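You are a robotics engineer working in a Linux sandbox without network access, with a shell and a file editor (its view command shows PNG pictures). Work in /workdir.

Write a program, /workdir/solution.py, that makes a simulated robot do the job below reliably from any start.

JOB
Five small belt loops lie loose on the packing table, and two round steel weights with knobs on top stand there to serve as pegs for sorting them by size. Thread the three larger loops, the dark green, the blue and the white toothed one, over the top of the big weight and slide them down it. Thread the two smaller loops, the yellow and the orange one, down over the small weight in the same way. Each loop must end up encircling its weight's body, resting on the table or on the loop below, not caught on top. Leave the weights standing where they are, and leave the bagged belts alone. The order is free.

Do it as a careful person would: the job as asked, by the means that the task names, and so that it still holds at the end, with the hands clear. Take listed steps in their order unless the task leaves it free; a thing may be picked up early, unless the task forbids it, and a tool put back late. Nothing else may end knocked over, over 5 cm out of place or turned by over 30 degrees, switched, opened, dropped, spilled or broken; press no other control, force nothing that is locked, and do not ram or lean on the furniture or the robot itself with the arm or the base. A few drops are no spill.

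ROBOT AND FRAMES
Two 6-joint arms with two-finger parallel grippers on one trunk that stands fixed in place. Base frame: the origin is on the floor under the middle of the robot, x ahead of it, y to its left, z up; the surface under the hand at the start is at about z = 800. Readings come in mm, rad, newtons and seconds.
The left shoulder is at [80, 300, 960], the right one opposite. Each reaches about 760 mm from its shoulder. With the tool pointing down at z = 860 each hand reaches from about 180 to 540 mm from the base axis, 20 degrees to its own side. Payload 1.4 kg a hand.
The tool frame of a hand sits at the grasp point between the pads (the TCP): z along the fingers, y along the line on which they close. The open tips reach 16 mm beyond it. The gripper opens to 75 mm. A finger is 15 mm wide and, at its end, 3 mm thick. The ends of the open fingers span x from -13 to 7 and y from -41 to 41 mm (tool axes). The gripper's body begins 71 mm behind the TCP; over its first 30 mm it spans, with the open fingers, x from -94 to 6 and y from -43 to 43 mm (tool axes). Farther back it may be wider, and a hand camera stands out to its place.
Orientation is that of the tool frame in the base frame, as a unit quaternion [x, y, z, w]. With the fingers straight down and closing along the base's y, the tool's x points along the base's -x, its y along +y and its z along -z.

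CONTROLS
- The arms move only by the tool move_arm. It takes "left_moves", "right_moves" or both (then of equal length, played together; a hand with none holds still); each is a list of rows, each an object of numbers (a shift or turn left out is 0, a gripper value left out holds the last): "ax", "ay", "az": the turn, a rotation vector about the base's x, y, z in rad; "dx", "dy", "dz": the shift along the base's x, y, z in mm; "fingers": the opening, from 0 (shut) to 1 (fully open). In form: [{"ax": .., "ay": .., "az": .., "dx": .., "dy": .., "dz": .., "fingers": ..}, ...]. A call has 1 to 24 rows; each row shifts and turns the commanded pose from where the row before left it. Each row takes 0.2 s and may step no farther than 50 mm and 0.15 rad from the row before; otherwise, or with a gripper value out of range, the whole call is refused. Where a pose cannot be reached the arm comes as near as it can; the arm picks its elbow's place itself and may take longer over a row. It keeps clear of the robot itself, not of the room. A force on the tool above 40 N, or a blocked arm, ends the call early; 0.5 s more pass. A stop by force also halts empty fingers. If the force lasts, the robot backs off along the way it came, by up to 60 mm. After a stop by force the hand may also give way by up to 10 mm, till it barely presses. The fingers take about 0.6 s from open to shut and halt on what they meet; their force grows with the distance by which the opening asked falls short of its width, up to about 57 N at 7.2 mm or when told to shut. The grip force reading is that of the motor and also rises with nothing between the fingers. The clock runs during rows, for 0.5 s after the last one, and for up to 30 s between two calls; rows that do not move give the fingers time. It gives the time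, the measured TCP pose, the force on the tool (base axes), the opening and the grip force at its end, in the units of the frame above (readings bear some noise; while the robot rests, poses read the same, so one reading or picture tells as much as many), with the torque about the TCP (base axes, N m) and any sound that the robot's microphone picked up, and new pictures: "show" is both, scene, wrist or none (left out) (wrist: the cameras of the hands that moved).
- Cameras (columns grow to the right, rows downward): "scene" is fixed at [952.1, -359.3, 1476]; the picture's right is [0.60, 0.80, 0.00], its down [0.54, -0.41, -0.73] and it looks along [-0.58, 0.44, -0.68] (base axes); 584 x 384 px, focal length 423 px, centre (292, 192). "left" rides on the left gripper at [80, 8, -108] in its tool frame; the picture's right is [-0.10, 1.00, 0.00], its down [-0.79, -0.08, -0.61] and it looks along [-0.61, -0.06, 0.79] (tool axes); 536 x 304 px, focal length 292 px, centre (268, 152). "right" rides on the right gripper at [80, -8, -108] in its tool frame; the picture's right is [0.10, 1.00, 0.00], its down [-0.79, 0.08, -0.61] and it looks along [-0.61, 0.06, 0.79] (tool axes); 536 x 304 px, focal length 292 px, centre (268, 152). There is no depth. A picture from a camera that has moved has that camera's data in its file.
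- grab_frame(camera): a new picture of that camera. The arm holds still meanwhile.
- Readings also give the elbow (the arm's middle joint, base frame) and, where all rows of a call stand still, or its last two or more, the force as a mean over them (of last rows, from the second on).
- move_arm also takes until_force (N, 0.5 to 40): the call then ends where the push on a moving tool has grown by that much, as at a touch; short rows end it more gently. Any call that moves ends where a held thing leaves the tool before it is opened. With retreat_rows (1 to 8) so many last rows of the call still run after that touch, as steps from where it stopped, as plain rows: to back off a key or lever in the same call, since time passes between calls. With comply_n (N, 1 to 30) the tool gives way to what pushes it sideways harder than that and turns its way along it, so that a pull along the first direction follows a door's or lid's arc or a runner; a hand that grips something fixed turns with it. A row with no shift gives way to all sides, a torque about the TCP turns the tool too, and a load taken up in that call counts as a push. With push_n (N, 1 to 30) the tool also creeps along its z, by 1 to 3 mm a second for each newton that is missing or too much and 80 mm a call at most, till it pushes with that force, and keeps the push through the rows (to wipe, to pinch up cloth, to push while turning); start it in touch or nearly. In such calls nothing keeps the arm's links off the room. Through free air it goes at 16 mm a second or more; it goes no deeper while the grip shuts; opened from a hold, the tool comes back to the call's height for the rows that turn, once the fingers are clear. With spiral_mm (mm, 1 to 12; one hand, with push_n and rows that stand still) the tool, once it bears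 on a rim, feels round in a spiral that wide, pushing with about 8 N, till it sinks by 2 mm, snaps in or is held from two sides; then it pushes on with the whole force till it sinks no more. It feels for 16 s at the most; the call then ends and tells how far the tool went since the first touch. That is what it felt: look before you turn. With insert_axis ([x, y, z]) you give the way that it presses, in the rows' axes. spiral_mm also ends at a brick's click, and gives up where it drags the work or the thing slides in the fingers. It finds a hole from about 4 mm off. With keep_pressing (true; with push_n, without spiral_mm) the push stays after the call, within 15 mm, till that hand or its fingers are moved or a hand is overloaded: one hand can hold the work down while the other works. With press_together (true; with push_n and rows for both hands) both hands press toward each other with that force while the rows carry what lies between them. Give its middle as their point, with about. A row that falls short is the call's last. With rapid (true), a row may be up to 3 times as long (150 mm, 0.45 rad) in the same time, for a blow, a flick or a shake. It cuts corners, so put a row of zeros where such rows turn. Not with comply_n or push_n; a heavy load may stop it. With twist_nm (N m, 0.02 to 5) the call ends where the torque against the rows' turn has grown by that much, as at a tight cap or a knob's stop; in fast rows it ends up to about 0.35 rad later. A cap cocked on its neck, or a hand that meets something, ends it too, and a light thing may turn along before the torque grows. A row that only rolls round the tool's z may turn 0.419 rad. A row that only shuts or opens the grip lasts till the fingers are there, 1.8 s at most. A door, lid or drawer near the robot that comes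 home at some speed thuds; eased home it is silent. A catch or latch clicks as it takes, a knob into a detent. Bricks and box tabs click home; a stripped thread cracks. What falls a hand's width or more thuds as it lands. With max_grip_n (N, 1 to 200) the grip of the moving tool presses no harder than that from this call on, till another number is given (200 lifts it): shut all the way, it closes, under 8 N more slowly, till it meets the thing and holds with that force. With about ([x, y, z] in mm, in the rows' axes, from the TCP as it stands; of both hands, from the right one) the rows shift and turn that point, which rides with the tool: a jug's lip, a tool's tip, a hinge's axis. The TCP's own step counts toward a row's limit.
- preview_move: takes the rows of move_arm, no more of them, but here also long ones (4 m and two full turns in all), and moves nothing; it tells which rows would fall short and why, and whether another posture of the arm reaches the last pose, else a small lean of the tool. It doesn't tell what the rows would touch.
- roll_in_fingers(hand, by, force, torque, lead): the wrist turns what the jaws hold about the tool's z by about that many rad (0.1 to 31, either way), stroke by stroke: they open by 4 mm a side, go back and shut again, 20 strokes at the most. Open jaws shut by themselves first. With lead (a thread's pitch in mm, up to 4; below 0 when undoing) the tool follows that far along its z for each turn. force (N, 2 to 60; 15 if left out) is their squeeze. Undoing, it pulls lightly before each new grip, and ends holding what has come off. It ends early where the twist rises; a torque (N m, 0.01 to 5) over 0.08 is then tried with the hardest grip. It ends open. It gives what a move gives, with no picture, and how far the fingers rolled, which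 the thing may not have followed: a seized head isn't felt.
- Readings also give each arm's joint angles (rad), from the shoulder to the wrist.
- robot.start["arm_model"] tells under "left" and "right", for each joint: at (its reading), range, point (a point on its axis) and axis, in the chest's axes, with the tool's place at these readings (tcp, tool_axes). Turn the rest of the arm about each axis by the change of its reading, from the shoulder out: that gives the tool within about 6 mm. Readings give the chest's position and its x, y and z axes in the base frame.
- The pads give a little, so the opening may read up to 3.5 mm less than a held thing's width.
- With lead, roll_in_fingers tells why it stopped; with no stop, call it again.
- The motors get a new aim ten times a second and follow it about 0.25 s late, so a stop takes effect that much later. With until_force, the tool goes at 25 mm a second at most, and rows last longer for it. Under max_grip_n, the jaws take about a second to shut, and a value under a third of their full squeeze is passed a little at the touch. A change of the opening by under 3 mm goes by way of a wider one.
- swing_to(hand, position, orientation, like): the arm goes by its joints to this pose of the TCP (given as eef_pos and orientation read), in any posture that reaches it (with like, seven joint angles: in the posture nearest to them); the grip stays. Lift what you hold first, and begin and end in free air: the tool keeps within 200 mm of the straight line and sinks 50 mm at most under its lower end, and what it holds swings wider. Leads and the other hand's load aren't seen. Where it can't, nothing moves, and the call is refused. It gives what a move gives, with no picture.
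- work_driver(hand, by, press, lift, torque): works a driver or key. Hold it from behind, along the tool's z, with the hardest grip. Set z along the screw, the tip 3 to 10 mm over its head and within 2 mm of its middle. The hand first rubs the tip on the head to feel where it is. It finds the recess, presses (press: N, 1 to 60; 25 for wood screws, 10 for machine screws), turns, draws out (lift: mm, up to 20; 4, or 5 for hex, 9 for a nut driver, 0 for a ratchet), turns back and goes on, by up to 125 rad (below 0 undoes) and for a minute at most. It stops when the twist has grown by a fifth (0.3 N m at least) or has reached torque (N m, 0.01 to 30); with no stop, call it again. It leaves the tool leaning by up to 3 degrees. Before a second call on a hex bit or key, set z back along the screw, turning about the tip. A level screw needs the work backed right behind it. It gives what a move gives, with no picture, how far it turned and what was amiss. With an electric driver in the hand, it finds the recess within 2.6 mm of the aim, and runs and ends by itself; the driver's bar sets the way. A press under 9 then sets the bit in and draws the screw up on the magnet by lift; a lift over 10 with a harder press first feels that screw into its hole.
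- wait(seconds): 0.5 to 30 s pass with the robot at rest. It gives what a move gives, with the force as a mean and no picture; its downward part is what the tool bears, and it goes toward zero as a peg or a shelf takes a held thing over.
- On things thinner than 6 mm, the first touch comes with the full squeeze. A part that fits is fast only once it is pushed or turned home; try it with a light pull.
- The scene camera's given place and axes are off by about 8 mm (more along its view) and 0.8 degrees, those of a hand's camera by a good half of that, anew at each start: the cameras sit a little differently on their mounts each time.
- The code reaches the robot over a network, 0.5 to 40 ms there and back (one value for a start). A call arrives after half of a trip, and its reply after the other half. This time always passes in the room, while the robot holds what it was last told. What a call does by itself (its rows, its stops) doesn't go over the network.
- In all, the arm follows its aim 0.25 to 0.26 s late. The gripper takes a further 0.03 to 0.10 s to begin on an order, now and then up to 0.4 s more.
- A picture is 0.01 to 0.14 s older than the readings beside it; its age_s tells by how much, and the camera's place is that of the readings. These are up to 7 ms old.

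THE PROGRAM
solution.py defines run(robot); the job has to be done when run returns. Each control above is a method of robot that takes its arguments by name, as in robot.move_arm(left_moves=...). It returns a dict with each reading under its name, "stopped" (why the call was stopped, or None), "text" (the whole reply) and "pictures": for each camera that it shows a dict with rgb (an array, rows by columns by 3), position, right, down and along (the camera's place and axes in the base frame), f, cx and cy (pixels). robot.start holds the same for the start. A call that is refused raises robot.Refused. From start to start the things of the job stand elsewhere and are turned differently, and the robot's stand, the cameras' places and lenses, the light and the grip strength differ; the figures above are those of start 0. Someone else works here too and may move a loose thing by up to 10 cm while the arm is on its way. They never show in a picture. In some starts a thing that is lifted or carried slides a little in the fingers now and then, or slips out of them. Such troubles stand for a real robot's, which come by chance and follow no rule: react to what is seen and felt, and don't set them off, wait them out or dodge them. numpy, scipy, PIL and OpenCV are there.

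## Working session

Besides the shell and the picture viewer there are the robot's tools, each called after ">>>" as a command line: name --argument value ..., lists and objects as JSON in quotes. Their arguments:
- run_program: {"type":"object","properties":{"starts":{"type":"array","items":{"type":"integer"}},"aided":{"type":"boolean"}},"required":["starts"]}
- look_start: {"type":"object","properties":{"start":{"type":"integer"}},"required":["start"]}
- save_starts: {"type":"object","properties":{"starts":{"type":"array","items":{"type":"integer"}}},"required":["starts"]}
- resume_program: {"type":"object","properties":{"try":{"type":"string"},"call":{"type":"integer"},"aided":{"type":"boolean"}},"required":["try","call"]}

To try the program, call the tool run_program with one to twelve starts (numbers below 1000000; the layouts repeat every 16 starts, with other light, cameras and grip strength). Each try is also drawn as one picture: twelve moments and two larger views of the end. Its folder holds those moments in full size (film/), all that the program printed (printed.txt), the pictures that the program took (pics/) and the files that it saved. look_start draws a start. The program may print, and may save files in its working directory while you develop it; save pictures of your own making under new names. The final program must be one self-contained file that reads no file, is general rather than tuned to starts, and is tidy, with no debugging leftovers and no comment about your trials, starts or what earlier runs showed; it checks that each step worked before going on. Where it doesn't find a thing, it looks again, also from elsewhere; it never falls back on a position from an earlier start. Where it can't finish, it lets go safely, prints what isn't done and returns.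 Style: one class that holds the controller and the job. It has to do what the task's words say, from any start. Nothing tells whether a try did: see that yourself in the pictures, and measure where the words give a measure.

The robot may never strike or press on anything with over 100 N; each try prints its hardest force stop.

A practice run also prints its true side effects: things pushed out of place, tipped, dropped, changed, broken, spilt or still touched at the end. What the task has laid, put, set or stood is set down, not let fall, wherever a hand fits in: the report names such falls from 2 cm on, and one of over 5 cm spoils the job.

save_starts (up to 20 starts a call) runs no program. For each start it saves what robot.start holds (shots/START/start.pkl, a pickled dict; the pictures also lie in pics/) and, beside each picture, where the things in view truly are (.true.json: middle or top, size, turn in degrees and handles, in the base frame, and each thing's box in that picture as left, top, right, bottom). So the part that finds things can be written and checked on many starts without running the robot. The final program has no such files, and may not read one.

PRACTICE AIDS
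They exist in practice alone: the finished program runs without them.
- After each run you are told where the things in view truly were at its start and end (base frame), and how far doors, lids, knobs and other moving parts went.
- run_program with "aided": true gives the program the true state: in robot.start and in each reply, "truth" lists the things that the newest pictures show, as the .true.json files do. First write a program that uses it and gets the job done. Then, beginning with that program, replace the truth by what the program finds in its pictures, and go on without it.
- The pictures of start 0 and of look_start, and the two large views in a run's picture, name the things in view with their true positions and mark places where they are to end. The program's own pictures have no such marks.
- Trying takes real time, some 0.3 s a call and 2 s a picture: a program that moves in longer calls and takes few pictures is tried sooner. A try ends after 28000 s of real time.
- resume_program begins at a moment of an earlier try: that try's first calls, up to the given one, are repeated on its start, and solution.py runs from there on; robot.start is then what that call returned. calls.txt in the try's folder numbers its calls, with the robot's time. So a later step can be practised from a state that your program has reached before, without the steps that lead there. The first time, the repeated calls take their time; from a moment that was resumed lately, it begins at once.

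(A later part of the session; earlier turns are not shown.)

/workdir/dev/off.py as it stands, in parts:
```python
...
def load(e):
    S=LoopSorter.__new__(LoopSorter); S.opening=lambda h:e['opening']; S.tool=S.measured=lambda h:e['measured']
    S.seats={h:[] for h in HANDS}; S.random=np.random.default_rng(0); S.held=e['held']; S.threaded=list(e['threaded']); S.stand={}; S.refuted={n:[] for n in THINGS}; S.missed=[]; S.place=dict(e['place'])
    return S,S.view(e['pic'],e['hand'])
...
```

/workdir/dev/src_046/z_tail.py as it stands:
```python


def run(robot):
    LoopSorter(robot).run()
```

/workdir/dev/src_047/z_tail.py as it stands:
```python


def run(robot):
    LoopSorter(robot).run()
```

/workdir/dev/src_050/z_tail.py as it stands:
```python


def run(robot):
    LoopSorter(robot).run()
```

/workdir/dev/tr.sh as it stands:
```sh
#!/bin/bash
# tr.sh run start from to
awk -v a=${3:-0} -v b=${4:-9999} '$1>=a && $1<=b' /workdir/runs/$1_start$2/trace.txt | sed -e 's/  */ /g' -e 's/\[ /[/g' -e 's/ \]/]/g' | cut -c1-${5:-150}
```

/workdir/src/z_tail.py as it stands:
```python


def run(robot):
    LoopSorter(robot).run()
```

```bash
cd /workdir && cp dev/solution_047.py solution.py; dev/tr.sh 052 317 0 75 140 | grep -v "match v.* \(white\|yellow\|orange\|green\|small\)" | head -120
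```

```text
 1 79.2 move l [300. 380. 950.] lean 0 hd 17 miss [0.7 1. 0.] rot 0.3 F [-2.8, -1.9, -0.8] op 75.1 
 2 80.2 move r [300. -380. 950.] lean 0 hd -17 miss [3.6 0.5 -3.5] rot 0.5 F [3.5, -2.1, 1.1] op 10.1 
 3 80.2 discover v1 None blue [543.3 20.2 800.] 0 [561.0, 3.0, 839.0] 59
 3 80.2 discover v1 None white [427.2 -41.4 800.] 0 [431.0, -48.0, 808.0] 0
 3 80.2 discover v1 None orange [389.1 212.9 800.] 0 [391.0, 205.0, 804.0] 0
 3 80.2 discover v1 None yellow [483.9 123.7 800.] 0 [486.0, 117.0, 806.0] 0
 3 80.2 discover v1 None green [620.1 -157.3 800.] 0 [624.0, -162.0, 806.0] 0
 3 80.2 discover v1 None big [819.4 301.4 800.] 0 [549.0, 15.0, 833.0] 0
 3 80.2 discover v1 None small [570.2 152.8 800.] 0 [572.0, 146.0, 819.0] 0
 4 109.0 move l [497.4 46.7 903.4] lean 18 hd -30 miss [0.3 -1.9 -1.3] rot 0.4 F [-7.7, 5.4, -2.3] op 75.1 
 5 109.7 match v2 blue 0.29 [16.9 -27.9 41.8] [18.5 0.9 -0.] n 100 sp 28.1
 5 109.7 fix [-7.4 15.7 -1.5] [1.8 1.9 0.]
 5 109.7 discover v2 left blue [554.8 3.9 800.] 0 [561.0, 3.0, 839.0] 59
 6 117.6 move l [477.3 50.3 943.4] lean 18 hd -31 miss [-0.6 -0.7 -2.6] rot 0.2 F [1.1, -0.6, -1.4] op 75.1 
 7 118.3 match v3 blue 0.12 [7.5 -4.3 7.3] [2.7 -2.1 0.] n 117 sp 18.1
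 7 118.3 fix [-9.1 16.8 -3.8] [1.8 1.3 0.]
 7 118.3 discover v3 left blue [546.9 15.3 800.] 0 [561.0, 3.0, 839.0] 59
 8 126.2 move l [501.2 42.1 903.4] lean 18 hd -30 miss [2.8 0.1 2.1] rot 0.3 F [-4.6, 2.8, -1.1] op 75.1 
 9 126.9 match v4 blue 0.15 [16. -12.5 13.3] [2.7 -1.9 -0.] n 116 sp 18.1
 9 126.9 fix [-10.1 13.3 -2.6] [1.5 1.2 0.]
 9 126.9 discover v4 left blue [547. 15.8 800.] 0 [561.0, 3.0, 839.0] 59
 9 126.9 SETBACK the blue loop is not where it was
 10 137.8 move l [300. 380. 950.] lean 0 hd 17 miss [4.8 1. -5.2] rot 0.3 F [2.0, 0.6, 0.8] op 75.1 
 11 137.8 discover v5 None blue False False [561.0, 3.0, 839.0] 59
 12 143.1 move l [513.6 169.1 923.1] lean 12 hd -16 miss [-0.3 1.1 -1.] rot 0.5 F [1.6, -0.4, 0.7] op 75.1 
 13 143.8 fix [-3.7 11.1 0.4] [2.6 2. 0.]
 13 143.8 discover v6 left blue False False [561.0, 3.0, 839.0] 59
 14 150.3 move l [368.8 141.6 992.6] lean 6 hd -27 miss [3.4 -0.1 -2.3] rot 0.6 F [4.0, 0.2, 2.0] op 75.1 
 15 151.1 discover v7 left blue False False [561.0, 3.0, 839.0] 59
 16 157.0 move l [510.5 144.6 993.4] lean 18 hd -19 miss [-1.8 1.5 -0.8] rot 0.6 F [-1.4, 0.1, -0.1] op 75.1 
 17 157.7 fix [-7.6 8.5 -2.3] [2. 1.4 0.]
 17 157.7 discover v8 left blue False False [561.0, 3.0, 839.0] 59
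 18 165.3 move l [300. 380. 950.] lean 0 hd 17 miss [2. 1.3 -2.2] rot 0.2 F [3.8, 0.6, 0.7] op 75.1 
 19 168.1 move r [368.8 -141.6 992.6] lean 6 hd 27 miss [3.6 2. 0.] rot 0.4 F [-4.8, -2.7, -2.5] op 75.1 
 20 168.8 fix [17.3 52.6 40.5] [-3. 5.8 -0.]
 20 168.8 discover v9 right blue False False [561.0, 3.0, 839.0] 59
 21 175.0 move r [531.9 -137.3 993.1] lean 12 hd 19 miss [2.9 1.3 -2.5] rot 0.7 F [-3.5, -1.4, -0.3] op 75.1 
 22 175.8 fix [-1.9 32.1 28.6] [-3. 4.4 -0.]
 22 175.8 discover v10 right blue [425.6 -15.7 812.6] 6 [561.0, 3.0, 839.0] 59
 23 182.6 move r [300. -380. 950.] lean 0 hd -17 miss [4. 3.4 -3.1] rot 0.4 F [2.6, -0.4, 0.2] op 75.1 
 24 186.4 move l [723.9 301.2 902.] lean 47 hd 0 miss [0.3 -0.1 -0.3] rot 2.4 F [-15.6, -0.1, -1.5] op 75.1 
 25 187.1 match v11 big 0.38 [-15.1 34.5 -7.4] [1. -0.2 -0.] n 199 sp 24.9
 25 187.1 discover v11 left big False False [549.0, 15.0, 833.0] 0
 26 187.1 discover v12 None big [546.9 20.8 800.] 0 [549.0, 15.0, 833.0] 0
 27 194.0 move l [468.6 65.7 943.4] lean 18 hd -30 miss [-1.5 1.8 -1.5] rot 0.3 F [-4.7, 1.9, -2.1] op 75.1 
 28 194.7 match v13 big 0.63 [-8.3 -5.2 2.3] [0.1 -1. 0.] n 236 sp 28.1
 28 194.7 fix [3.2 13.9 -3.5] [1.9 2.4 -0.]
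 28 194.7 match v13 blue 0.28 [-6.9 -5.9 -1.2] [-0.1 -0.2 -0.] n 65 sp 15.0
 29 198.7 move l [300. 380. 950.] lean 0 hd 17 miss [0.6 -0.7 -2.5] rot 0.2 F [3.2, 0.8, 1.1] op 75.1 
 30 202.0 move r [407.4 -29.9 902.] lean 0 hd 38 miss [3.3 0.2 -1.4] rot 0.2 F [-5.0, -3.6, -1.2] op 75.1 
 31 202.8 match v14 blue 0.29 [-1.9 -3.8 8.3] [3.3 1.9 0.] n 115 sp 23.9
 31 202.8 discover v14 right blue False False [561.0, 3.0, 839.0] 59
 32 202.8 discover v15 None blue False False [561.0, 3.0, 839.0] 59
 33 212.0 move r [391.6 -42.1 942.] lean 0 hd 38 miss [0.6 0.9 -4.5] rot 0.7 F [3.1, 2.5, -0.9] op 75.1 
 34 212.7 match v16 blue 0.33 [1.6 -5.1 0.5] [1.9 0.3 0.] n 117 sp 23.9
 34 212.7 fix [-7.5 11. 1.7] [0.2 1.7 0.]
 34 212.7 fix [-4.3 9.7 3.5] [0.1 1.9 0.]
 34 212.7 discover v16 right blue [556.9 13. 835.8] 60 [561.0, 3.0, 839.0] 59
 35 220.8 move r [503.9 -20.4 903.5] lean 24 hd 32 miss [1.4 -0.5 -1.] rot 0.4 F [-5.4, -3.1, -1.7] op 75.1 
 36 221.5 match v17 blue 0.64 [0.5 7.6 -0.1] [1.5 -1.2 -0.] n 88 sp 18.9
 36 221.5 fix [-3.4 3.9 5.8] [-1.5 3. -0.]
 36 221.5 match v17 big 0.71 [0. -3.3 4.5] [-0.6 0.7 -0.] n 180 sp 15.0
 36 221.5 CHOOSE blue None right lean 40 nu 80 excess 148
 37 226.8 move r [572.8 -45.1 928.] lean 52 hd -6 miss [2.7 2.3 3.6] rot 0.8 F [-9.9, -1.4, 0.9] op 30.1 
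 38 229.2 move r [572.8 -45.1 831.6] lean 52 hd -6 miss [4. 0.2 1.9] rot 0.7 F [1.5, 0.3, 1.3] op 30.1 
 39 229.9 match v18 blue 0.50 [1. 7.1 1.4] [-1.9 3. 0.] n 97 sp 10.4
 39 229.9 fix [-4. -2.9 2.8] [0.4 0.1 0.]
 40 231.5 move r [572.8 -45.1 831.6] lean 52 hd -6 miss [1.7 1.1 1.3] rot 0.3 F [-2.7, -1.2, 1.8] op 30.1 
 41 233.1 move r [561.3 -29.9 820.5] lean 52 hd -6 miss [-1.7 3.8 -6.1] rot 0.6 F [7.5, 0.5, -0.4] op 30.1 T
 42 234.0 move r [561.3 -29.9 820.5] lean 52 hd -6 miss [-0.5 1.2 -5.3] rot 0.3 F [-7.7, -2.7, 0.9] op 30.1 
 43 234.9 move r [561.3 -29.9 820.5] lean 52 hd -6 miss [-0.4 1.3 -4.9] rot 0.3 F [0.8, -0.9, 3.3] op 29.9 
 44 235.8 move r [561.3 -29.9 820.5] lean 52 hd -6 miss [-0.4 1.3 -4.9] rot 0.3 F [1.2, -0.8, 2.8] op 29.9 
 45 236.8 move r [561.3 -29.9 820.5] lean 52 hd -6 miss [-0.4 1.3 -4.8] rot 0.6 F [3.0, -1.1, 4.0] op 29.9 
 46 237.8 move r [561.3 -29.9 820.5] lean 52 hd -6 miss [-0.5 1.6 -4.6] rot 0.7 F [3.6, -0.6, 3.7] op 29.9 
 47 238.7 move r [561.3 -29.9 820.5] lean 52 hd -6 miss [-1.1 1.1 -4.8] rot 0.8 F [0.2, -2.6, 3.7] op 29.9 
 48 240.0 grip 0.0 -> 2.2
 49 241.1 SETBACK the blue loop is no longer in the fingers
 50 243.4 move r [563.5 -33.8 928.2] lean 53 hd -5 miss [-0.8 0.4 11.6] rot 0.3 F [6.1, 0.7, 1.5] op 0.0 
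 51 247.2 move r [300. -380. 950.] lean 0 hd -17 miss [2.2 2.4 3.9] rot 1.1 F [7.2, -1.4, 0.9] op 0.0 
 52 247.2 TRUTH big [549.0, 15.0, 833.0] -> [548.0, 19.0, 833.0] tilt 0
 52 247.2 TRUTH blue [561.0, 3.0, 839.0] -> [551.0, 3.0, 840.0] tilt 58
 52 247.2 discover v19 None blue False False [551.0, 3.0, 840.0] 58
 53 252.3 move l [521.2 166.6 923.1] lean 12 hd -16 miss [-3.8 0.4 -0.7] rot 0.6 F [-9.9, 2.4, -1.5] op 75.1 
 54 253.1 fix [7. 5.2 -0.7] [1.8 2.5 -0.]
 54 253.1 fix [4.5 9.3 -0.3] [2.1 1.9 0.]
 54 253.1 discover v20 left blue False False [551.0, 3.0, 840.0] 58
 55 262.5 move l [484.7 56.4 923.4] lean 18 hd -30 miss [-0.4 1.8 1.9] rot 0.8 F [7.0, -4.1, 1.6] op 75.1 
 56 263.2 fix [1.7 10.6 -3.7] [1.7 2.2 -0.]
 56 263.2 fix [0.6 13.9 -3.1] [1.8 2.2 -0.]
 56 263.2 discover v21 left blue [550. 0.9 843.7] 58 [551.0, 3.0, 840.0] 58
 57 269.0 move l [504.8 28.5 903.4] lean 18 hd -31 miss [-3.2 2.5 -1.] rot 0.6 F [-8.5, 5.4, -1.8] op 75.1 
 58 269.7 match v22 blue 0.74 [0.7 1.1 0.8] [-0. 0.1 0.] n 62 sp 10.2
 58 269.7 fix [-0.2 12.7 -4.] [1.8 2.1 0.]
 58 269.7 match v22 big 0.75 [-0.6 3. 0.4] [0.2 -0.2 -0.] n 164 sp 15.0
 58 269.7 SETBACK the blue loop or its goal is out of reach
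 59 272.2 move l [504.8 28.5 903.4] lean 18 hd -31 miss [-1.2 -0.3 3.] rot 0.4 F [3.1, -2.5, 0.1] op 75.1 
 60 272.9 match v23 blue 0.76 [1.8 2.2 0.5] [-0.1 0.1 0.] n 62 sp 10.0
 60 272.9 fix [-2.1 10.4 -4.6] [1.9 1.9 0.]
 60 272.9 match v23 big 0.71 [-0.5 3. 0.3] [0.2 -0.2 0.] n 156 sp 15.0
 60 272.9 SETBACK the blue loop or its goal is out of reach
 61 276.4 move l [504.8 28.5 903.4] lean 18 hd -31 miss [0.8 -0.3 3.4] rot 0.5 F [6.7, -4.2, 1.4] op 75.1 
 62 277.1 match v24 blue 0.77 [-0. 0.5 0.2] [-0.1 0.1 0.] n 66 sp 10.0
 62 277.1 fix [-2.2 9.8 -4.8] [2. 1.8 0.]
 62 277.1 match v24 big 0.72 [-0.4 2.9 0.3] [0.2 -0.3 0.] n 156 sp 15.0
 62 277.1 SETBACK the blue loop or its goal is out of reach
 63 280.4 move l [504.8 28.5 903.4] lean 18 hd -31 miss [-5.6 2.2 -18.9] rot 2.2 F [-6.8, 2.7, -1.3] op 75.1 
 64 281.1 match v25 blue 0.72 [-0.9 1.4 0.3] [0.3 0.2 0.] n 71 sp 10.0
 64 281.1 fix [-1.6 8.9 -5.4] [1.7 1.6 0.]
 64 281.1 match v25 big 0.73 [0.9 2.1 -0.7] [0.2 -0.4 -0.] n 166 sp 15.0
 64 281.1 SETBACK the blue loop or its goal is out of reach
 65 283.5 move l [504.8 28.5 903.4] lean 18 hd -31 miss [-0. -0.2 4.4] rot 0.7 F [-11.4, 7.3, -3.3] op 75.1 
 66 284.2 match v26 blue 0.78 [-0.5 -2.4 -1.3] [-0.2 -0.2 -0.] n 69 sp 10.1
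 66 284.2 fix [-1. 11.1 -3.9] [1.9 1.7 0.]
 66 284.2 match v26 big 0.71 [-0.2 2.7 -0.] [0.2 -0.3 0.] n 164 sp 15.0
 66 284.2 SETBACK the blue loop or its goal is out of reach
 67 287.1 move l [504.8 28.5 903.4] lean 18 hd -31 miss [0. 0.3 1.5] rot 0.8 F [-2.9, 1.7, -2.7] op 75.1 
 68 287.8 match v27 blue 0.78 [0.1 -1.8 0.7] [-0. -0.1 -0.] n 70 sp 10.0
 68 287.8 fix [-0.9 12.8 -4.5] [2. 1.8 0.]
 68 287.8 match v27 big 0.71 [-0.5 3. 0.4] [0.1 -0.2 0.] n 164 sp 15.0
 68 287.8 SETBACK the blue loop or its goal is out of reach
```

```bash
cd /workdir && cat > /tmp/a.py <<'EOF'
import pickle,numpy as np
np.set_printoptions(precision=0,suppress=True,linewidth=200,floatmode='fixed')
out=pickle.load(open('/tmp/lead.pkl','rb'))
k=0
for key,d in out.items():
    e=np.einsum('nij,nj->ni',d['J'],d['qa']-d['q1'])
    for i in np.where((abs(e[:,2])>6.5)&~d['touch'])[0]:
        print(key)
        for j in range(max(0,i-3),min(len(e),i+2)):
            f=lambda a:' '.join('%5.0f'%x for x in 1000*a[j,1:4])
            print('  *' if j==i else '   ',j,'T' if d['touch'][j] else ' ','ask',f(d['qa']-d['q0']),'| moved',f(d['real']-d['real0']),'| lead used',f(d['qc']-d['qa']),'| need',f(d['qc']-d['q1']),'| miss',e[j,:3],'elbow %.2f'%d['real'][j,2])
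        k+=1
    if k>9: break
EOF
python3 /tmp/a.py
```

```text
('start230', 'left')
    36 T ask    -1     3    -2 | moved    -2     3    -5 | lead used   -13    -5    -2 | need   -11    -9     5 | miss [-1. -0. -0.] elbow 1.12
    37 T ask   -15   -20    34 | moved   -15   -22    37 | lead used   -13   -25    15 | need   -12   -24    13 | miss [ 0.  0. -1.] elbow 1.10
    38   ask   -36  -177   213 | moved   -37  -185   219 | lead used   -13   -25    15 | need   -14   -13     6 | miss [-1.  0. -3.] elbow 0.91
  * 39   ask   -23   -30   287 | moved   -32   -47   304 | lead used   -13   -23    13 | need    -4    -7    -2 | miss [-0. -1. -9.] elbow 0.87
    40   ask  -802   991   209 | moved  -806   977   218 | lead used   -12    -5    10 | need    -9    10     0 | miss [-2.  0. -4.] elbow 1.84
('start233', 'right')
    21   ask    59  -232   477 | moved    51  -220   468 | lead used    13   -14     8 | need    18   -19    10 | miss [ 1. -1. -1.] elbow 0.80
    22   ask  -775   975   241 | moved  -782   972   246 | lead used   -14   -15     8 | need   -12    -5    -1 | miss [-0.  1. -3.] elbow 1.77
    23   ask   897 -1121  -299 | moved   911 -1145  -284 | lead used    14   -13     6 | need     2     9    -7 | miss [-1.  0.  0.] elbow 0.62
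  * 24   ask   -67   304  -530 | moved   -59   314  -527 | lead used    11     6    -5 | need     4    -5    -7 | miss [3. 0. 9.] elbow 0.94
    25   ask    50   120  -190 | moved    44   126  -197 | lead used    10     3    -5 | need    16    -2     2 | miss [-0. -2. -2.] elbow 1.06
('start233', 'right')
    35   ask   -11   -18    28 | moved   -16   -10    31 | lead used   -12   -20    10 | need    -6   -27    10 | miss [1. 2. 0.] elbow 1.76
    36   ask   342  -555   239 | moved   328  -540   225 | lead used    14   -21    10 | need    26   -34    19 | miss [-0.  2. -4.] elbow 1.22
    37   ask    28    41   -60 | moved    26    48   -61 | lead used    17    -0    -3 | need    20    -9     2 | miss [1. 1. 1.] elbow 1.26
  * 38   ask   -14    26   -19 | moved    -9    35   -21 | lead used   -11    -2    -2 | need   -16   -13    -0 | miss [2. 2. 7.] elbow 1.30
    39   ask    -5   -11     2 | moved    -1   -13     9 | lead used   -12   -24    12 | need   -16   -20     3 | miss [1. 0. 2.] elbow 1.29
('start233', 'right')
    38   ask   -14    26   -19 | moved    -9    35   -21 | lead used   -11    -2    -2 | need   -16   -13    -0 | miss [2. 2. 7.] elbow 1.30
    39   ask    -5   -11     2 | moved    -1   -13     9 | lead used   -12   -24    12 | need   -16   -20     3 | miss [1. 0. 2.] elbow 1.29
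    40   ask    -0   -10     5 | moved     0   -15    10 | lead used   -13   -23    10 | need   -11   -20     9 | miss [-1.  0. -2.] elbow 1.27
  * 41   ask    25    52   -73 | moved     8    47   -78 | lead used    17    -4    -2 | need    33     3     1 | miss [ -2.  -3. -12.] elbow 1.32
    42   ask   -28   -75   103 | moved   -22   -84   101 | lead used   -13   -22    10 | need   -18   -16    15 | miss [-2. -0. -0.] elbow 1.23
('start234', 'left')
    8   ask  -171  -201   372 | moved  -177  -195   369 | lead used   -13    -7     4 | need    -9   -12     8 | miss [-0. -1. -0.] elbow 1.99
    9   ask   497  -700   222 | moved   500  -700   221 | lead used    11    -8     5 | need     9    -7     2 | miss [0. 1. 1.] elbow 1.29
    10   ask   322  -563   268 | moved   310  -546   257 | lead used    11    -8     4 | need    24   -29    18 | miss [ 0. -2. -1.] elbow 0.74
  * 11   ask     1   189  -185 | moved     7   212  -197 | lead used    13     6    -6 | need     9   -16     5 | miss [ 3. -1.  8.] elbow 0.96
    12   ask   -31    24    -9 | moved   -26    30   -11 | lead used   -12     1    -4 | need   -19    -4    -3 | miss [ 2. -0.  5.] elbow 0.99
('start234', 'right')
    9   ask    47   -68    22 | moved    40   -61    28 | lead used    11    -9     5 | need    18   -16    -0 | miss [ 3.  2. -0.] elbow 1.45
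    10   ask   321  -525   220 | moved   326  -543   234 | lead used    13   -10     4 | need     8     8    -9 | miss [-1. -1. -2.] elbow 0.90
    11   ask    -3    94   -90 | moved    -3    86   -87 | lead used    12     8    -8 | need    14    16   -11 | miss [-1. -0. -3.] elbow 0.99
  * 12   ask   -22    43   -16 | moved   -18    63   -25 | lead used   -15    10    -8 | need   -22    -7     1 | miss [2. 2. 8.] elbow 1.05
    13   ask    -7   -17     9 | moved    -3   -18    11 | lead used   -17    -7     2 | need   -21    -3    -5 | miss [ 1. -0.  2.] elbow 1.03
('start234', 'right')
    39   ask   830 -1110  -221 | moved   849 -1132  -197 | lead used    14    -6     0 | need    -3    11   -22 | miss [3. 0. 5.] elbow 0.63
    40   ask     1   152  -292 | moved    -6   156  -295 | lead used    11    -3    -4 | need    19   -10     3 | miss [-1.  0. -3.] elbow 0.78
    41   ask    49   151  -193 | moved    49   145  -191 | lead used    12     9   -10 | need    12    17   -14 | miss [-1.  1. -2.] elbow 0.93
  * 42   ask   170  -397   373 | moved   194  -421   390 | lead used    12    -4    -3 | need    -8    13   -16 | miss [2. 0. 7.] elbow 0.51
    43 T ask    -4   121  -130 | moved   -26   136  -152 | lead used     8    11   -11 | need    26     3     7 | miss [ -5.  -0. -10.] elbow 0.64
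('start234', 'right')
    46   ask    23   -27    21 | moved    18   -19     7 | lead used     8    -6    -1 | need    14   -17    13 | miss [-2.  1. -1.] elbow 0.61
    47   ask  -136   -61   122 | moved  -118   -78   133 | lead used   -11    -8     2 | need   -30    15   -15 | miss [0. 1. 5.] elbow 0.51
    48   ask   -25    25   -13 | moved   -18    10     1 | lead used   -14    11   -11 | need   -27    37   -31 | miss [ 0. -0.  0.] elbow 0.52
  * 49   ask  -696  1190  -648 | moved  -696  1220  -663 | lead used   -17    16   -15 | need   -13   -25     6 | miss [ 8.  1. 10.] elbow 1.74
    50   ask   -11   -21    31 | moved    -9   -30    37 | lead used   -16    -4    -2 | need   -19     5    -8 | miss [-1.  0. -1.] elbow 1.71
('start235', 'right')
    10   ask   258  -433   159 | moved   253  -425   152 | lead used    11    -9     5 | need    15   -15    10 | miss [-1.  1. -1.] elbow 0.72
    11   ask   -14   107   -90 | moved    -7   106   -87 | lead used   -11     8    -9 | need   -20    11   -12 | miss [ 1. -1.  4.] elbow 0.83
    12   ask     8   -30    19 | moved     9   -37    26 | lead used    12   -10     6 | need    13    -6    -0 | miss [ 0.  1. -2.] elbow 0.79
  * 13   ask    -5   114  -110 | moved    -2   135  -120 | lead used    12     8    -9 | need     9   -11     0 | miss [3. 1. 7.] elbow 0.93
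    14   ask   -16     9   -13 | moved    -8    12   -14 | lead used   -13     5    -7 | need   -20     2    -7 | miss [-0.  2.  5.] elbow 0.94
```

```bash
cd /workdir && awk 'length>110' src/*.py; cat dev/build.sh; dev/build.sh final && wc -l solution.py && python3 -c "import ast;ast.parse(open('solution.py').read())" && cp solution.py dev/solution_053.py
```

```text
#!/bin/bash
cd /workdir
if [ "$1" = final ]; then cat src/a_head.py src/b_vision.py src/c_arm.py src/d_job.py src/z_tail.py > solution.py
else cat src/a_head.py src/b_vision.py src/c_arm.py src/d_job.py dev/debug.py $1 > solution.py; fi
python3 -m py_compile solution.py && wc -l solution.py
1139 solution.py
1139 solution.py
```

```bash
cd /workdir && cat src/a_head.py src/b_vision.py
```

```text
"""Sort five belt loops onto two check weights.

Each loop is pinched by its wall, carried over its weight and lowered under
the hand camera, which sees loop and weight together. Lengths are in mm, poses
are 4 x 4 matrices, and a thing's frame lies in the middle of its underside.
"""
import cv2
import numpy as np
from numpy.linalg import inv, norm
from scipy.spatial.transform import Rotation

TABLE = 800.0
HANDS = {"left": 1, "right": -1}

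# The loops in the order of work: outer half axes, height, wall thickness, how much of the
# visible hole is not to be counted on, hue in degrees, and the weight that each goes on.
LOOPS = {
    "blue": dict(axes=(45, 45), height=15.5, wall=2.3, sag=5.7, hue=212, weight="big"),
    "white": dict(axes=(45, 45), height=16.0, wall=3.7, sag=5.2, hue=215, weight="big"),
    "orange": dict(axes=(27, 27), height=7.6, wall=2.3, sag=3.3, hue=22, weight="small"),
    "yellow": dict(axes=(30, 30), height=11.8, wall=2.3, sag=3.7, hue=48, weight="small"),
    "green": dict(axes=(41.5, 24.7), height=12.6, wall=2.3, sag=0.7, hue=140, weight="big"),
}
# Radius and height of the rims of a weight: foot, shoulder, neck and knob.
RIMS = np.array([(28.9, 1.5), (28.9, 42.4), (27.3, 44.1), (11.2, 44.6), (11.2, 57.2),
                 (18.7, 57.3), (18.7, 64.3), (17.0, 66.0)])
WEIGHTS = {name: dict(axes=(28.9 * scale,) * 2, height=66 * scale, shoulder=44.1 * scale,
                      knob=18.7 * scale, rims=RIMS * scale)
           for name, scale in (("big", 1.0), ("small", 0.585))}
THINGS = {**LOOPS, **WEIGHTS}

UP = np.array([0.0, 0.0, 1.0])
DOWN = np.diag([-1.0, 1.0, -1.0, 1.0])
TIP = np.array([7.0, 0.0, 16.0])    # the corner of the fingertips that is lowest when the tool leans
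PAD = np.array([1.0, 0.0, 12.0])    # the point of the pads that takes a loop's wall
EYE = np.array([80, 0, -108])       # about where the camera rides on the tool
DEPTH = 8.0                         # how far the fingertips reach down the wall
GAPE = 30.0                         # opening with which the fingers straddle a wall
EASE = 5.0                          # by how much they open to let go
OPEN = 75.0
TRAVEL = TABLE + 86                 # height at which the tool and its load pass over everything
SLIDE = 8.0                         # room under a carried loop, in case it slides in the fingers
LEANS = np.radians([0, 6, 12, 18, 24, 30, 35, 40, 44, 47])
REACH = 740.0                       # distance from a shoulder up to which things are looked for
WEIGHT_FIT = 0.58                   # share of its outline that must fit for a weight in a new place
NEVER = 1000.0                      # cost of what cannot be done
PATIENCE = 10                       # setbacks after which a loop is given up
STEPS = 90                          # steps after which the job is given up

SCALE = np.array([1, 1, 1, 80, 80, 80])    # weighs shifts against turns
JOINTS = [0, 1, 3, 4, 5, 6]
# How far a joint's command runs ahead of it against friction, turning up and down; a first guess.
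LEAD = np.array([[2.5, 13, 8, 5, 4, 4.5], [-2.5, -17, -8, -6, -4, -4.5]]) / 1000


def rigid(shift=(0, 0, 0), turn=(0, 0, 0)):
    """Pose, or stack of poses, from shifts and rotation vectors."""
    shift, turn = np.broadcast_arrays(np.array(shift, float), np.array(turn, float))
    pose = np.tile(np.eye(4), shift.shape[:-1] + (1, 1))
    matrices = Rotation.from_rotvec(np.array(turn).reshape(-1, 3)).as_matrix()
    pose[..., :3, :3] = matrices.reshape(shift.shape + (3,))
    pose[..., :3, 3] = shift
    return pose


def offset(pose, origin):
    """Shift and rotation vector, in base axes, that lead from origin to pose."""
    turn = pose[..., :3, :3] @ origin[..., :3, :3].swapaxes(-1, -2)
    turn = Rotation.from_matrix(turn.reshape(-1, 3, 3)).as_rotvec().reshape(turn.shape[:-1])
    return np.concatenate([pose[..., :3, 3] - origin[..., :3, 3], turn], axis=-1)


def displaced(pose, change):
    """The pose shifted and turned about its own origin: the inverse of offset."""
    change = np.asarray(change, float)
    result = rigid(turn=change[..., 3:]) @ pose
    result[..., :3, 3] = pose[..., :3, 3] + change[..., :3]
    return result


def apply(pose, points):
    return points @ pose[..., :3, :3].swapaxes(-1, -2) + pose[..., None, :3, 3]


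def flat(spot, yaw=0.0, height=0.0):
    """Level pose, or stack of poses, over a spot of the table."""
    shift = np.array(spot, float)[..., [0, 1, 1]] * (1, 1, 0) + np.multiply.outer(TABLE + height, UP)
    return rigid(shift, np.multiply.outer(yaw, UP))


def leaning(lean):
    """Tool poses whose fingers point down and, by these angles, along x."""
    return rigid(turn=np.multiply.outer(lean, (0, -1, 0))) @ DOWN


def heading(pose):
    """The angle of a pose about the vertical; for a tool, the way that it leans."""
    return np.arctan2(-pose[..., 0, 1], pose[..., 1, 1])


def tilt(pose):
    return np.arccos(np.minimum(np.abs(pose[..., 2, 2]), 1))


def nearer(spot):
    return "left" if spot[1] > 0 else "right"


def lattice(*coordinates):
    return np.stack(np.meshgrid(*coordinates, indexing="ij"), axis=-1).reshape(-1, len(coordinates))


def ramp(value, low, high):
    return np.clip((value - low) / (high - low), 0, 1)


def sample(image, pixels):
    """Bilinear samples of an image at a two-dimensional array of (column, row) pairs."""
    return cv2.remap(image, pixels.astype(np.float32), None, cv2.INTER_LINEAR)


class Setback(Exception):
    """A step did not work out; the message tells how."""


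class LoopSorter:
    """The controller of both arms and the job."""

    def __init__(self, robot):
        self.robot, self.start, self.reading = robot, robot.start, robot.start
        self.random = np.random.default_rng(0)
        self.command = {hand: self.measured(hand) for hand in HANDS}
        self.lead = {hand: LEAD.copy() for hand in HANDS}
        self.fix = {hand: np.zeros(6) for hand in HANDS}    # from the tool as read to the tool as seen
        self.doubt = dict.fromkeys(HANDS, 16.0)             # how far off that still may be
        self.seats = {hand: [] for hand in HANDS}           # measured places of the camera on the tool
        self.parked = set()
        self.place = {}                                     # pose of each thing that has been found
        self.stand = {}                                     # where each weight was last seen from close by
        self.refuted = {name: [] for name in THINGS}        # places where each thing proved not to be
        self.missed = []                                    # tool poses at which a pinch failed
        self.threaded = []
        self.held = None                                    # name of the loop in the fingers
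        self.holder = None
        self.grasp = None                                   # its pose in the tool's frame
        self.attempts = 0                                   # tries at threading that are left to this grip
        self.moves = dict.fromkeys(LOOPS, 0)                # how often each loop was set aside
        self.setbacks = dict.fromkeys(LOOPS, 0)

    # ---------------------------------------------------------------- shapes

    @staticmethod
    def distance(name, points):
        """Rough signed distance from points, in a thing's frame, to that thing."""
        thing = THINGS[name]
        x, y, z = np.moveaxis(points, -1, 0)
        if name in WEIGHTS:
            beside = np.hypot(x, y) - np.interp(z, thing["rims"][:, 1], thing["rims"][:, 0])
            over_body = np.maximum(np.hypot(x, y) - thing["axes"][0], z - thing["shoulder"])
            beside = np.where(z > thing["shoulder"], np.minimum(beside, over_body), beside)
        else:
            a, b = thing["axes"]
            scale = np.hypot(x / a, y / b) + 1e-9
            outside = (scale - 1) * scale / (np.hypot(x / a ** 2, y / b ** 2) + 1e-9 / b)
            beside = np.maximum(outside, -outside - thing["wall"])
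        return np.maximum(beside, np.maximum(z - thing["height"], -z))

    @staticmethod
    def thickness(up):
        """Thickness of a finger at this distance from its end."""
        return 3 + 0.4 * up + 0.3 * np.maximum(up - 20, 0)

    def hull(self, opening, whole=True):
        """Points on the fingers and, if whole, on the gripper's body and camera; tool frame."""
        up, along, side, depth = lattice(np.arange(0, 70, 4.0), np.linspace(0, 1, 5), (-1, 1), (0, 1)).T
        fingers = np.c_[TIP[0] - along * (15 + 0.8 * up),
                        side * (opening / 2 + depth * self.thickness(up)), TIP[2] - up]
        body = lattice(np.linspace(-94, 6, 4), np.linspace(-45, 45, 4), (-71, -105, -140))
        camera = lattice((35, 65, 98), (-28, 0, 28), (-100, -125))
        return np.r_[fingers, body, camera] if whole else fingers

    @staticmethod
    def rim(name, inset=0.0):
        """Points round a loop's underside, in its frame."""
        angle = np.radians(np.arange(0, 360, 10))
        return np.c_[np.c_[np.cos(angle), np.sin(angle)] * np.subtract(LOOPS[name]["axes"], inset), 0 * angle]

    @staticmethod
    def contour(name, eye):
        """Edge points of a thing seen from eye, in its frame.

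        Rows hold the point, a point farther along the edge, a point on the edge's coloured
        side, and the cue that marks this side: 0 none, 1 the hue, 2 the hue or the dark lining.
        """
        thing = THINGS[name]
        a, b = thing["axes"]

        def at(angle, inset, z):
            return np.c_[(a - inset) * np.cos(angle), (b - inset) * np.sin(angle), z + 0 * angle]

        if name in WEIGHTS:
            rims = [(a - r, z, 0, 0, (0, 0)) for r, z in thing["rims"]]
            flank, flank_cue = thing["rims"][1, 1], 0
        else:
            flank, wall = thing["height"], thing["wall"]
            if name == "white":
                inset, cues, flank_cue = wall, [(0, -1), (-1, 0), (0, 1), (-1, 1)], 0
            else:
                inset, cues, flank_cue = wall / 2, [(1, -1), (-1, 2), (1, -1), (-1, 2)], 1
            rims = [(d, z, inset, abs(z - 1.2), cue) for (d, z), cue in
                    zip([(0, 0), (0, flank), (wall, flank), (wall, 0)], cues)]
        rows = []
        for inset, z, marked_inset, marked_z, (near_cue, far_cue) in rims:
            count = int(np.clip(60 * (a - inset) / a, 24, 60))
            angle = (np.arange(count) + 0.5) * 2 * np.pi / count
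            point, ahead = at(angle, inset, z), at(angle + 0.02, inset, z)
            cue = np.where(np.cross(ahead - point, eye - point)[:, 2] < 0, near_cue, far_cue)
            rows.append(np.c_[point, ahead, at(angle, marked_inset, marked_z), cue][cue >= 0])
        half = np.arccos(min(1, 1 / np.hypot(eye[0] / a, eye[1] / b)))
        z = np.linspace(0.15, 0.85, max(2, int(8 * flank / a))) * flank
        for side in (-half, half):
            angle = np.arctan2(eye[1] / b, eye[0] / a) + side + 0 * z
            rows.append(np.c_[at(angle, 0, z), at(angle, 0, z + 1), at(angle, 1, z), flank_cue + 0 * z])
        return np.vstack(rows)

    # ---------------------------------------------------------------- seeing

    def view(self, picture, hand=None):
        """A picture in the table's white, with the best known pose of its camera."""
        rgb = picture["rgb"].astype(np.float32)
        grey = rgb.mean(axis=2)
        white = np.median(rgb[grey >= np.percentile(grey, 55)], axis=0)
        image = cv2.GaussianBlur(rgb / white, (0, 0), 0.7)
        pose = rigid(picture["position"])
        axes = np.c_[picture["right"], picture["down"], picture["along"]]
        pose[:3, :3] = Rotation.from_matrix(axes).as_matrix()
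        view = dict(image=image, hsv=cv2.cvtColor(image, cv2.COLOR_RGB2HSV), pose=pose, hand=hand,
                    f=picture["f"], centre=np.array([picture["cx"], picture["cy"]]) - 0.5,
                    near=pose[2, 3] < TABLE + 300, burnt=ramp(cv2.blur(rgb.min(axis=2), (5, 5)), 243, 250))
        if hand:
            view["pose"] = inv(self.measured(hand)) @ pose
            self.align(view)
            view["tool"] = self.tool(hand)
            view["pose"] = view["tool"] @ view["pose"]
        return view

    def align(self, view):
        """Correct a hand camera's place, in the tool's frame, by the tips of the open fingers."""
        opening, seats = self.opening(view["hand"]), self.seats[view["hand"]]
        if opening > OPEN - 5:
            tips = TIP - 2.4 * UP + np.outer((-1, 1), (0, opening / 2 + 1.5, 0))
            pixels = self.project(view, tips)[:, None] + lattice(*[np.arange(-25, 25.1, 0.5)] * 2)
            dark, arc = ramp(view["hsv"][..., 2], 0.7, 0.3), np.radians(np.arange(0, 181, 30))
            within, around = (np.mean([sample(dark, pixels + step) for step in steps], axis=0) for steps in
                              ([(0, 1), (0, 3), (0, 6)], np.c_[5 * np.cos(arc), -3 * np.sin(arc)]))
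            rays = (pixels[(0, 1), (within - around).argmax(axis=1)] - view["centre"]) / view["f"]
            planes = np.vstack([np.c_[np.eye(2), -ray] for ray in rays]) @ view["pose"][:3, :3].T
            seat, misfit = np.linalg.lstsq(planes, (planes * tips.repeat(2, axis=0)).sum(axis=1), None)[:2]
            if (within - around).max(axis=1).min() > 0.85 and misfit.sum() < 1:
                seats.append(seat)
        if seats:
            view["pose"][:3, 3] = np.median(seats, axis=0)

    @staticmethod
    def project(view, points):
        local = apply(inv(view["pose"]), points)
        return view["f"] * local[..., :2] / np.maximum(local[..., 2:], 1) + view["centre"]

    @staticmethod
    def cues(view, name):
        """Two maps: where the picture has the thing's hue, and where that or a dark lining."""
        if name not in view:
            hue, saturation, value = cv2.split(view["hsv"])
            tint = 0 * hue
            if name in LOOPS:
                away = np.abs((hue - LOOPS[name]["hue"] + 180) % 360 - 180)
                pale, dim = 0.15 if view["near"] else 0.07, 0.04 if name == "white" else 0.1
                tint = ramp(saturation, pale, 2.3 * pale) * ramp(value, dim, 2 * dim) * ramp(away, 24, 12)
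            view[name] = np.dstack([tint, np.maximum(tint, ramp(value, 0.42, 0.25))])
        return view[name]

    def outline(self, view, name, pose, occlusion=True):
        """Visible edge points of a thing: base points, pixels, outward normals and cues."""
        eye = view["pose"][:3, 3]
        rows = self.contour(name, apply(inv(pose), eye[None])[0])
        points, ahead, marked = (apply(pose, rows[:, i:i + 3]) for i in (0, 3, 6))
        pixels = self.project(view, points)
        normals = (self.project(view, ahead) - pixels)[:, ::-1] * (1, -1)
        normals /= norm(normals, axis=1, keepdims=True) + 1e-9
        normals[((self.project(view, marked) - pixels) * normals).sum(axis=1) > 0] *= -1
        toward = (eye - points) / norm(eye - points, axis=1, keepdims=True)
        rays = points[:, None] + toward[:, None] * np.arange(1.5, 110, 0.9)[:, None]
        seen = self.distance(name, apply(inv(pose), rays)).min(axis=1) > -0.3
        if occlusion:
            size = view["image"].shape[1::-1]
            seen &= ((pixels > 4) & (pixels < np.subtract(size, 5))).all(axis=1)
            rays = points[:, None] + toward[:, None] * np.arange(1.5, 190, 2)[:, None]
            for other, place in self.place.items():
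                if other != name and norm(rays[:, ::4] - place[:3, 3], axis=2).min() < 75:
                    seen &= self.distance(other, apply(inv(place), rays)).min(axis=1) > 0.6
        if occlusion and view["hand"]:
            rays = eye - toward[:, None] * np.minimum(
                np.arange(30, 160, 2.0), norm(eye - points, axis=1)[:, None])[..., None]
            x, y, z = np.moveaxis(apply(inv(view["tool"]), rays), -1, 0)
            up, out = TIP[2] + 3 - z, np.abs(y) - self.opening(view["hand"]) / 2
            finger = (out > -3) & (out < self.thickness(up) + 2) | (up > 80)
            seen &= ~(finger & (up > 0) & (x < TIP[0] + 3) & (x > -8 - up)).any(axis=1)
        return points[seen], pixels[seen], normals[seen], rows[seen, 9].astype(int)

    def exposure(self, view, name, pose):
        """The share of a thing's outline that is in the picture and not hidden."""
        return len(self.outline(view, name, pose)[0]) / (len(self.outline(view, name, pose, False)[0]) + 1)

    def edges(self, view, name, pixels, normals, cue, reach):
        """For each outline point, the offset to the fitting edge within reach, and its weight."""
        steps = np.arange(-reach - 2.5, reach + 2.6, 0.5)
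        lines = pixels[:, None] + normals[:, None] * steps[:, None]
        across = 1.5 * (normals[:, ::-1] * (1, -1))[:, None]
        colour, mark = (sum(sample(image, lines + side * across) for side in (-1, 0, 1)) / 3
                        for image in (view["image"], self.cues(view, name)))
        each, steps = np.arange(len(pixels)), steps[5:-5]
        mark = mark[each, :, np.maximum(cue - 1, 0)]
        rise = np.maximum(mark[:, :-10], mark[:, 3:-7]) - mark[:, 10:]
        gate = np.where(cue[:, None] > 0, ramp(rise, 0.15, 0.65), 1)
        trend = colour[:, 8:] - colour[:, :-8]
        trend /= np.sqrt(3) * norm(trend, axis=2, keepdims=True) + 1e-6
        slope = np.maximum(((colour[:, 5:-3] - colour[:, 3:-5]) * trend).sum(axis=2), 0)
        before, middle, after = slope[:, :-2], slope[:, 1:-1], slope[:, 2:]
        strength = np.where(cue[:, None] > 0, middle, np.sqrt(np.minimum(middle, 0.08)))
        merit = gate * strength * (middle > before) * (middle >= after) * np.exp(-(steps / reach) ** 2)
        best = each, merit.argmax(axis=1)
        bend = np.minimum(before[best] - 2 * middle[best] + after[best], -1e-9)
        shift = steps[best[1]] + np.clip(0.25 * (before[best] - after[best]) / bend, -0.5, 0.5)
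        weight = np.where(cue > 0, ramp(middle[best], 0.015, 0.055), ramp(middle[best], 0.005, 0.02))
        return shift, weight * gate[best] * (merit[best] > 0)

    def refine(self, view, name, pose, prior, spread, reaches):
        """Pull a thing's outline onto the edges; gives the pose and the share that fits."""
        for reach in reaches:
            points, pixels, normals, cue = self.outline(view, name, pose)
            if len(points) < 30:
                return pose, 0.0
            shift, weight = self.edges(view, name, pixels, normals, cue, reach)
            trust = weight * np.where(cue > 0, 1, 0.6)
            pull = np.stack([((self.project(view, points + 0.1 * axis) - pixels) * normals).sum(axis=1)
                             for axis in np.eye(3)], axis=1) / 0.1
            jacobian = np.c_[pull, np.cross(points - pose[:3, 3], pull)]
            change = np.zeros(6)
            for _ in range(8):
                rest = shift - jacobian @ change
                weighted = jacobian.T * trust / (1 + (rest / (0.4 * reach)) ** 2)
                change = np.linalg.solve(weighted @ jacobian + np.diag(spread ** -2),
                                         weighted @ shift - offset(pose, prior) / spread ** 2)
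            pose = displaced(pose, change)
        slack = np.where((name == "white") & (cue > 0), 2.0, 1.2)
        # Where the picture is burnt out, no edge is to be expected.
        excused = min(0.3 * len(points), sample(view["burnt"], pixels[None])[0] @ (1 - weight))
        return pose, float(weight @ np.exp(-(rest / slack) ** 2) / (len(points) - excused + 10))

    def search(self, view, name, prior, spread):
        """The few shifts of the prior pose at which the outline runs best along edges."""
        points, _, normals, cue = self.outline(view, name, prior, occlusion=False)
        if name in LOOPS:
            points, normals = points[cue > 0], normals[cue > 0]
        if len(points) < 10:
            return []
        pixel = norm(prior[:3, 3] - view["pose"][:3, 3]) / view["f"]
        tint, lined = cv2.split(self.cues(view, name))
        if name in LOOPS:
            blur = float(np.clip(1.5 / pixel, 1, 3))
            nearby = cv2.dilate(tint, np.ones((int(20 / pixel) + 1,) * 2))
            field = cv2.GaussianBlur(tint if name == "white" else lined * nearby, (0, 0), blur)
        else:
            field = view["image"].mean(axis=2)
        slopes = np.dstack([cv2.Sobel(field, -1, 1, 0), cv2.Sobel(field, -1, 0, 1)]) / 8
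        if name in WEIGHTS:
            foreign = np.maximum(lined, ramp(view["hsv"][..., 1], 0.2, 0.35))
            slopes *= 1 - cv2.dilate(foreign, np.ones((5, 5)))[..., None]
        shifts = self.random.standard_normal((6000, 3)) * spread[:3]
        slopes = sample(slopes, self.project(view, points + shifts[:, None]))
        along = (slopes * normals).sum(axis=2)
        if name in LOOPS:
            score = np.clip(-5 * blur * along, 0, 1).mean(axis=1)
        else:
            score = (along ** 2 / ((slopes ** 2).sum(axis=2) + 0.008 ** 2)).mean(axis=1)
        score -= 0.005 * ((shifts / spread[:3]) ** 2).sum(axis=1)
        centres, found = self.project(view, prior[:3, 3] + shifts), []
        for _ in range(3):
            best = score.argmax()
            found.append(rigid(shifts[best]) @ prior)
            score[norm(centres - centres[best], axis=1) < 4] = -np.inf
        return found

    def match(self, view, name, prior, spread):
        """Best pose of a thing near the prior one, and the share of its outline that fits."""
        spread, ray = np.array(spread, float), prior[:3, 3] - view["pose"][:3, 3]
        reaches = (3, 2, 2, 1.5) if name in WEIGHTS or norm(ray) > 1.2 * view["f"] else (12, 8, 5, 3, 2, 1.5)

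        def fits(poses, reaches):
            return [self.refine(view, name, pose, prior, spread, reaches) for pose in poses]

        def best(fits):
            return max(fits, key=lambda fit: fit[1] - 0.003 * norm(offset(fit[0], prior) / spread) ** 2)

        pose, share = best(fits([prior] + self.search(view, name, prior, spread), reaches))
        if name == "white" and view["near"]:    # its faint edges call for more starts, nearer and farther
            steps = np.outer((0, -3, 3, -6, 6), ray / norm(ray))
            unturned = rigid(steps + (pose - prior)[:3, 3]) @ prior
            return best(fits(rigid(2 * steps) @ pose, reaches) + fits(unturned, (5, 3, 3, 2, 1.5)))
        return pose, share

    def bare(self, view):
        """Map of where the picture shows nothing but table."""
        _, saturation, value = cv2.split(view["hsv"])
        return ramp(saturation, 0.25, 0.12) * ramp(value, 0.45, 0.65)

    @staticmethod
    def covered(spots, things):
        """Whether spots lie within any of these pairs of a thing and a place."""
        return sum((norm(spots[..., :2] - place[:2, 3], axis=-1) < THINGS[name]["axes"][0] + 10)
                   & (spots[..., 2] < place[2, 3] + 9) for name, place in things) > np.zeros(spots.shape[:-1])

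    def taken(self, name, spots):
        """Whether these spots hold another thing that could pass for this one."""
        own = [name, self.held] + [loop for loop in self.threaded if LOOPS[loop]["weight"] == name]
        return self.covered(spots, [(other, place) for other, place in self.place.items() if other not in own
                                    and (name in WEIGHTS or {name, other} == {"white", "blue"})])

    def ruled_out(self, name, spots):
        """Whether these spots are taken, or were searched for this thing in vain."""
        return self.taken(name, spots) | self.covered(spots, [(name, place) for place in self.refuted[name]])

    def candidates(self, view, name):
        """The spots of the table that have most of a thing's colour, the likeliest first."""
        thing, cell = THINGS[name], 4.0
        grid = np.stack(np.meshgrid(np.arange(180, 880, cell), np.arange(-560, 560, cell),
                                    [TABLE]), axis=-1)[:, :, 0]
        pixels = self.project(view, grid + UP * thing["height"] / 2)
        bare = sample(self.bare(view), pixels)
        if name in LOOPS:
            likeness = sample(self.cues(view, name), pixels)[..., 0]
        else:
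            _, saturation, value = cv2.split(sample(view["hsv"], pixels))
            level = cv2.morphologyEx(value, cv2.MORPH_CLOSE, np.ones((35, 35)))
            likeness = ramp(value / (level + 1e-3), 0.92, 0.7) * ramp(value, 0.25, 0.4)
            likeness *= ramp(saturation, 0.25, 0.12)
        size = thing["axes"][0] / cell
        inside = sample(np.ones_like(view["hsv"][..., 0]), pixels)
        around = (cv2.GaussianBlur(bare, (0, 0), size + 4)
                  / (cv2.GaussianBlur(inside, (0, 0), size + 4) + 1e-3))
        score = cv2.GaussianBlur(likeness, (0, 0), 0.8 * size) * ramp(around, 0.5, 0.8)
        score[self.ruled_out(name, grid)] = 0
        score[np.hypot(grid[..., 0] - 80, np.abs(grid[..., 1]) - 300) > REACH] = 0
        if view["hand"]:
            score[norm(grid - view["pose"][:3, 3], axis=-1) > 430] = 0
        if name in self.stand:
            score[norm(grid - self.stand[name], axis=-1) > 130] = 0
        spots, floor = [], max(0.01, 0.25 * score.max())
        while score.max() > floor:
            spots.append(grid.reshape(-1, 3)[score.argmax()])
            score[norm(grid - spots[-1], axis=-1) < thing["axes"][0] + 20] = 0
        return spots
```

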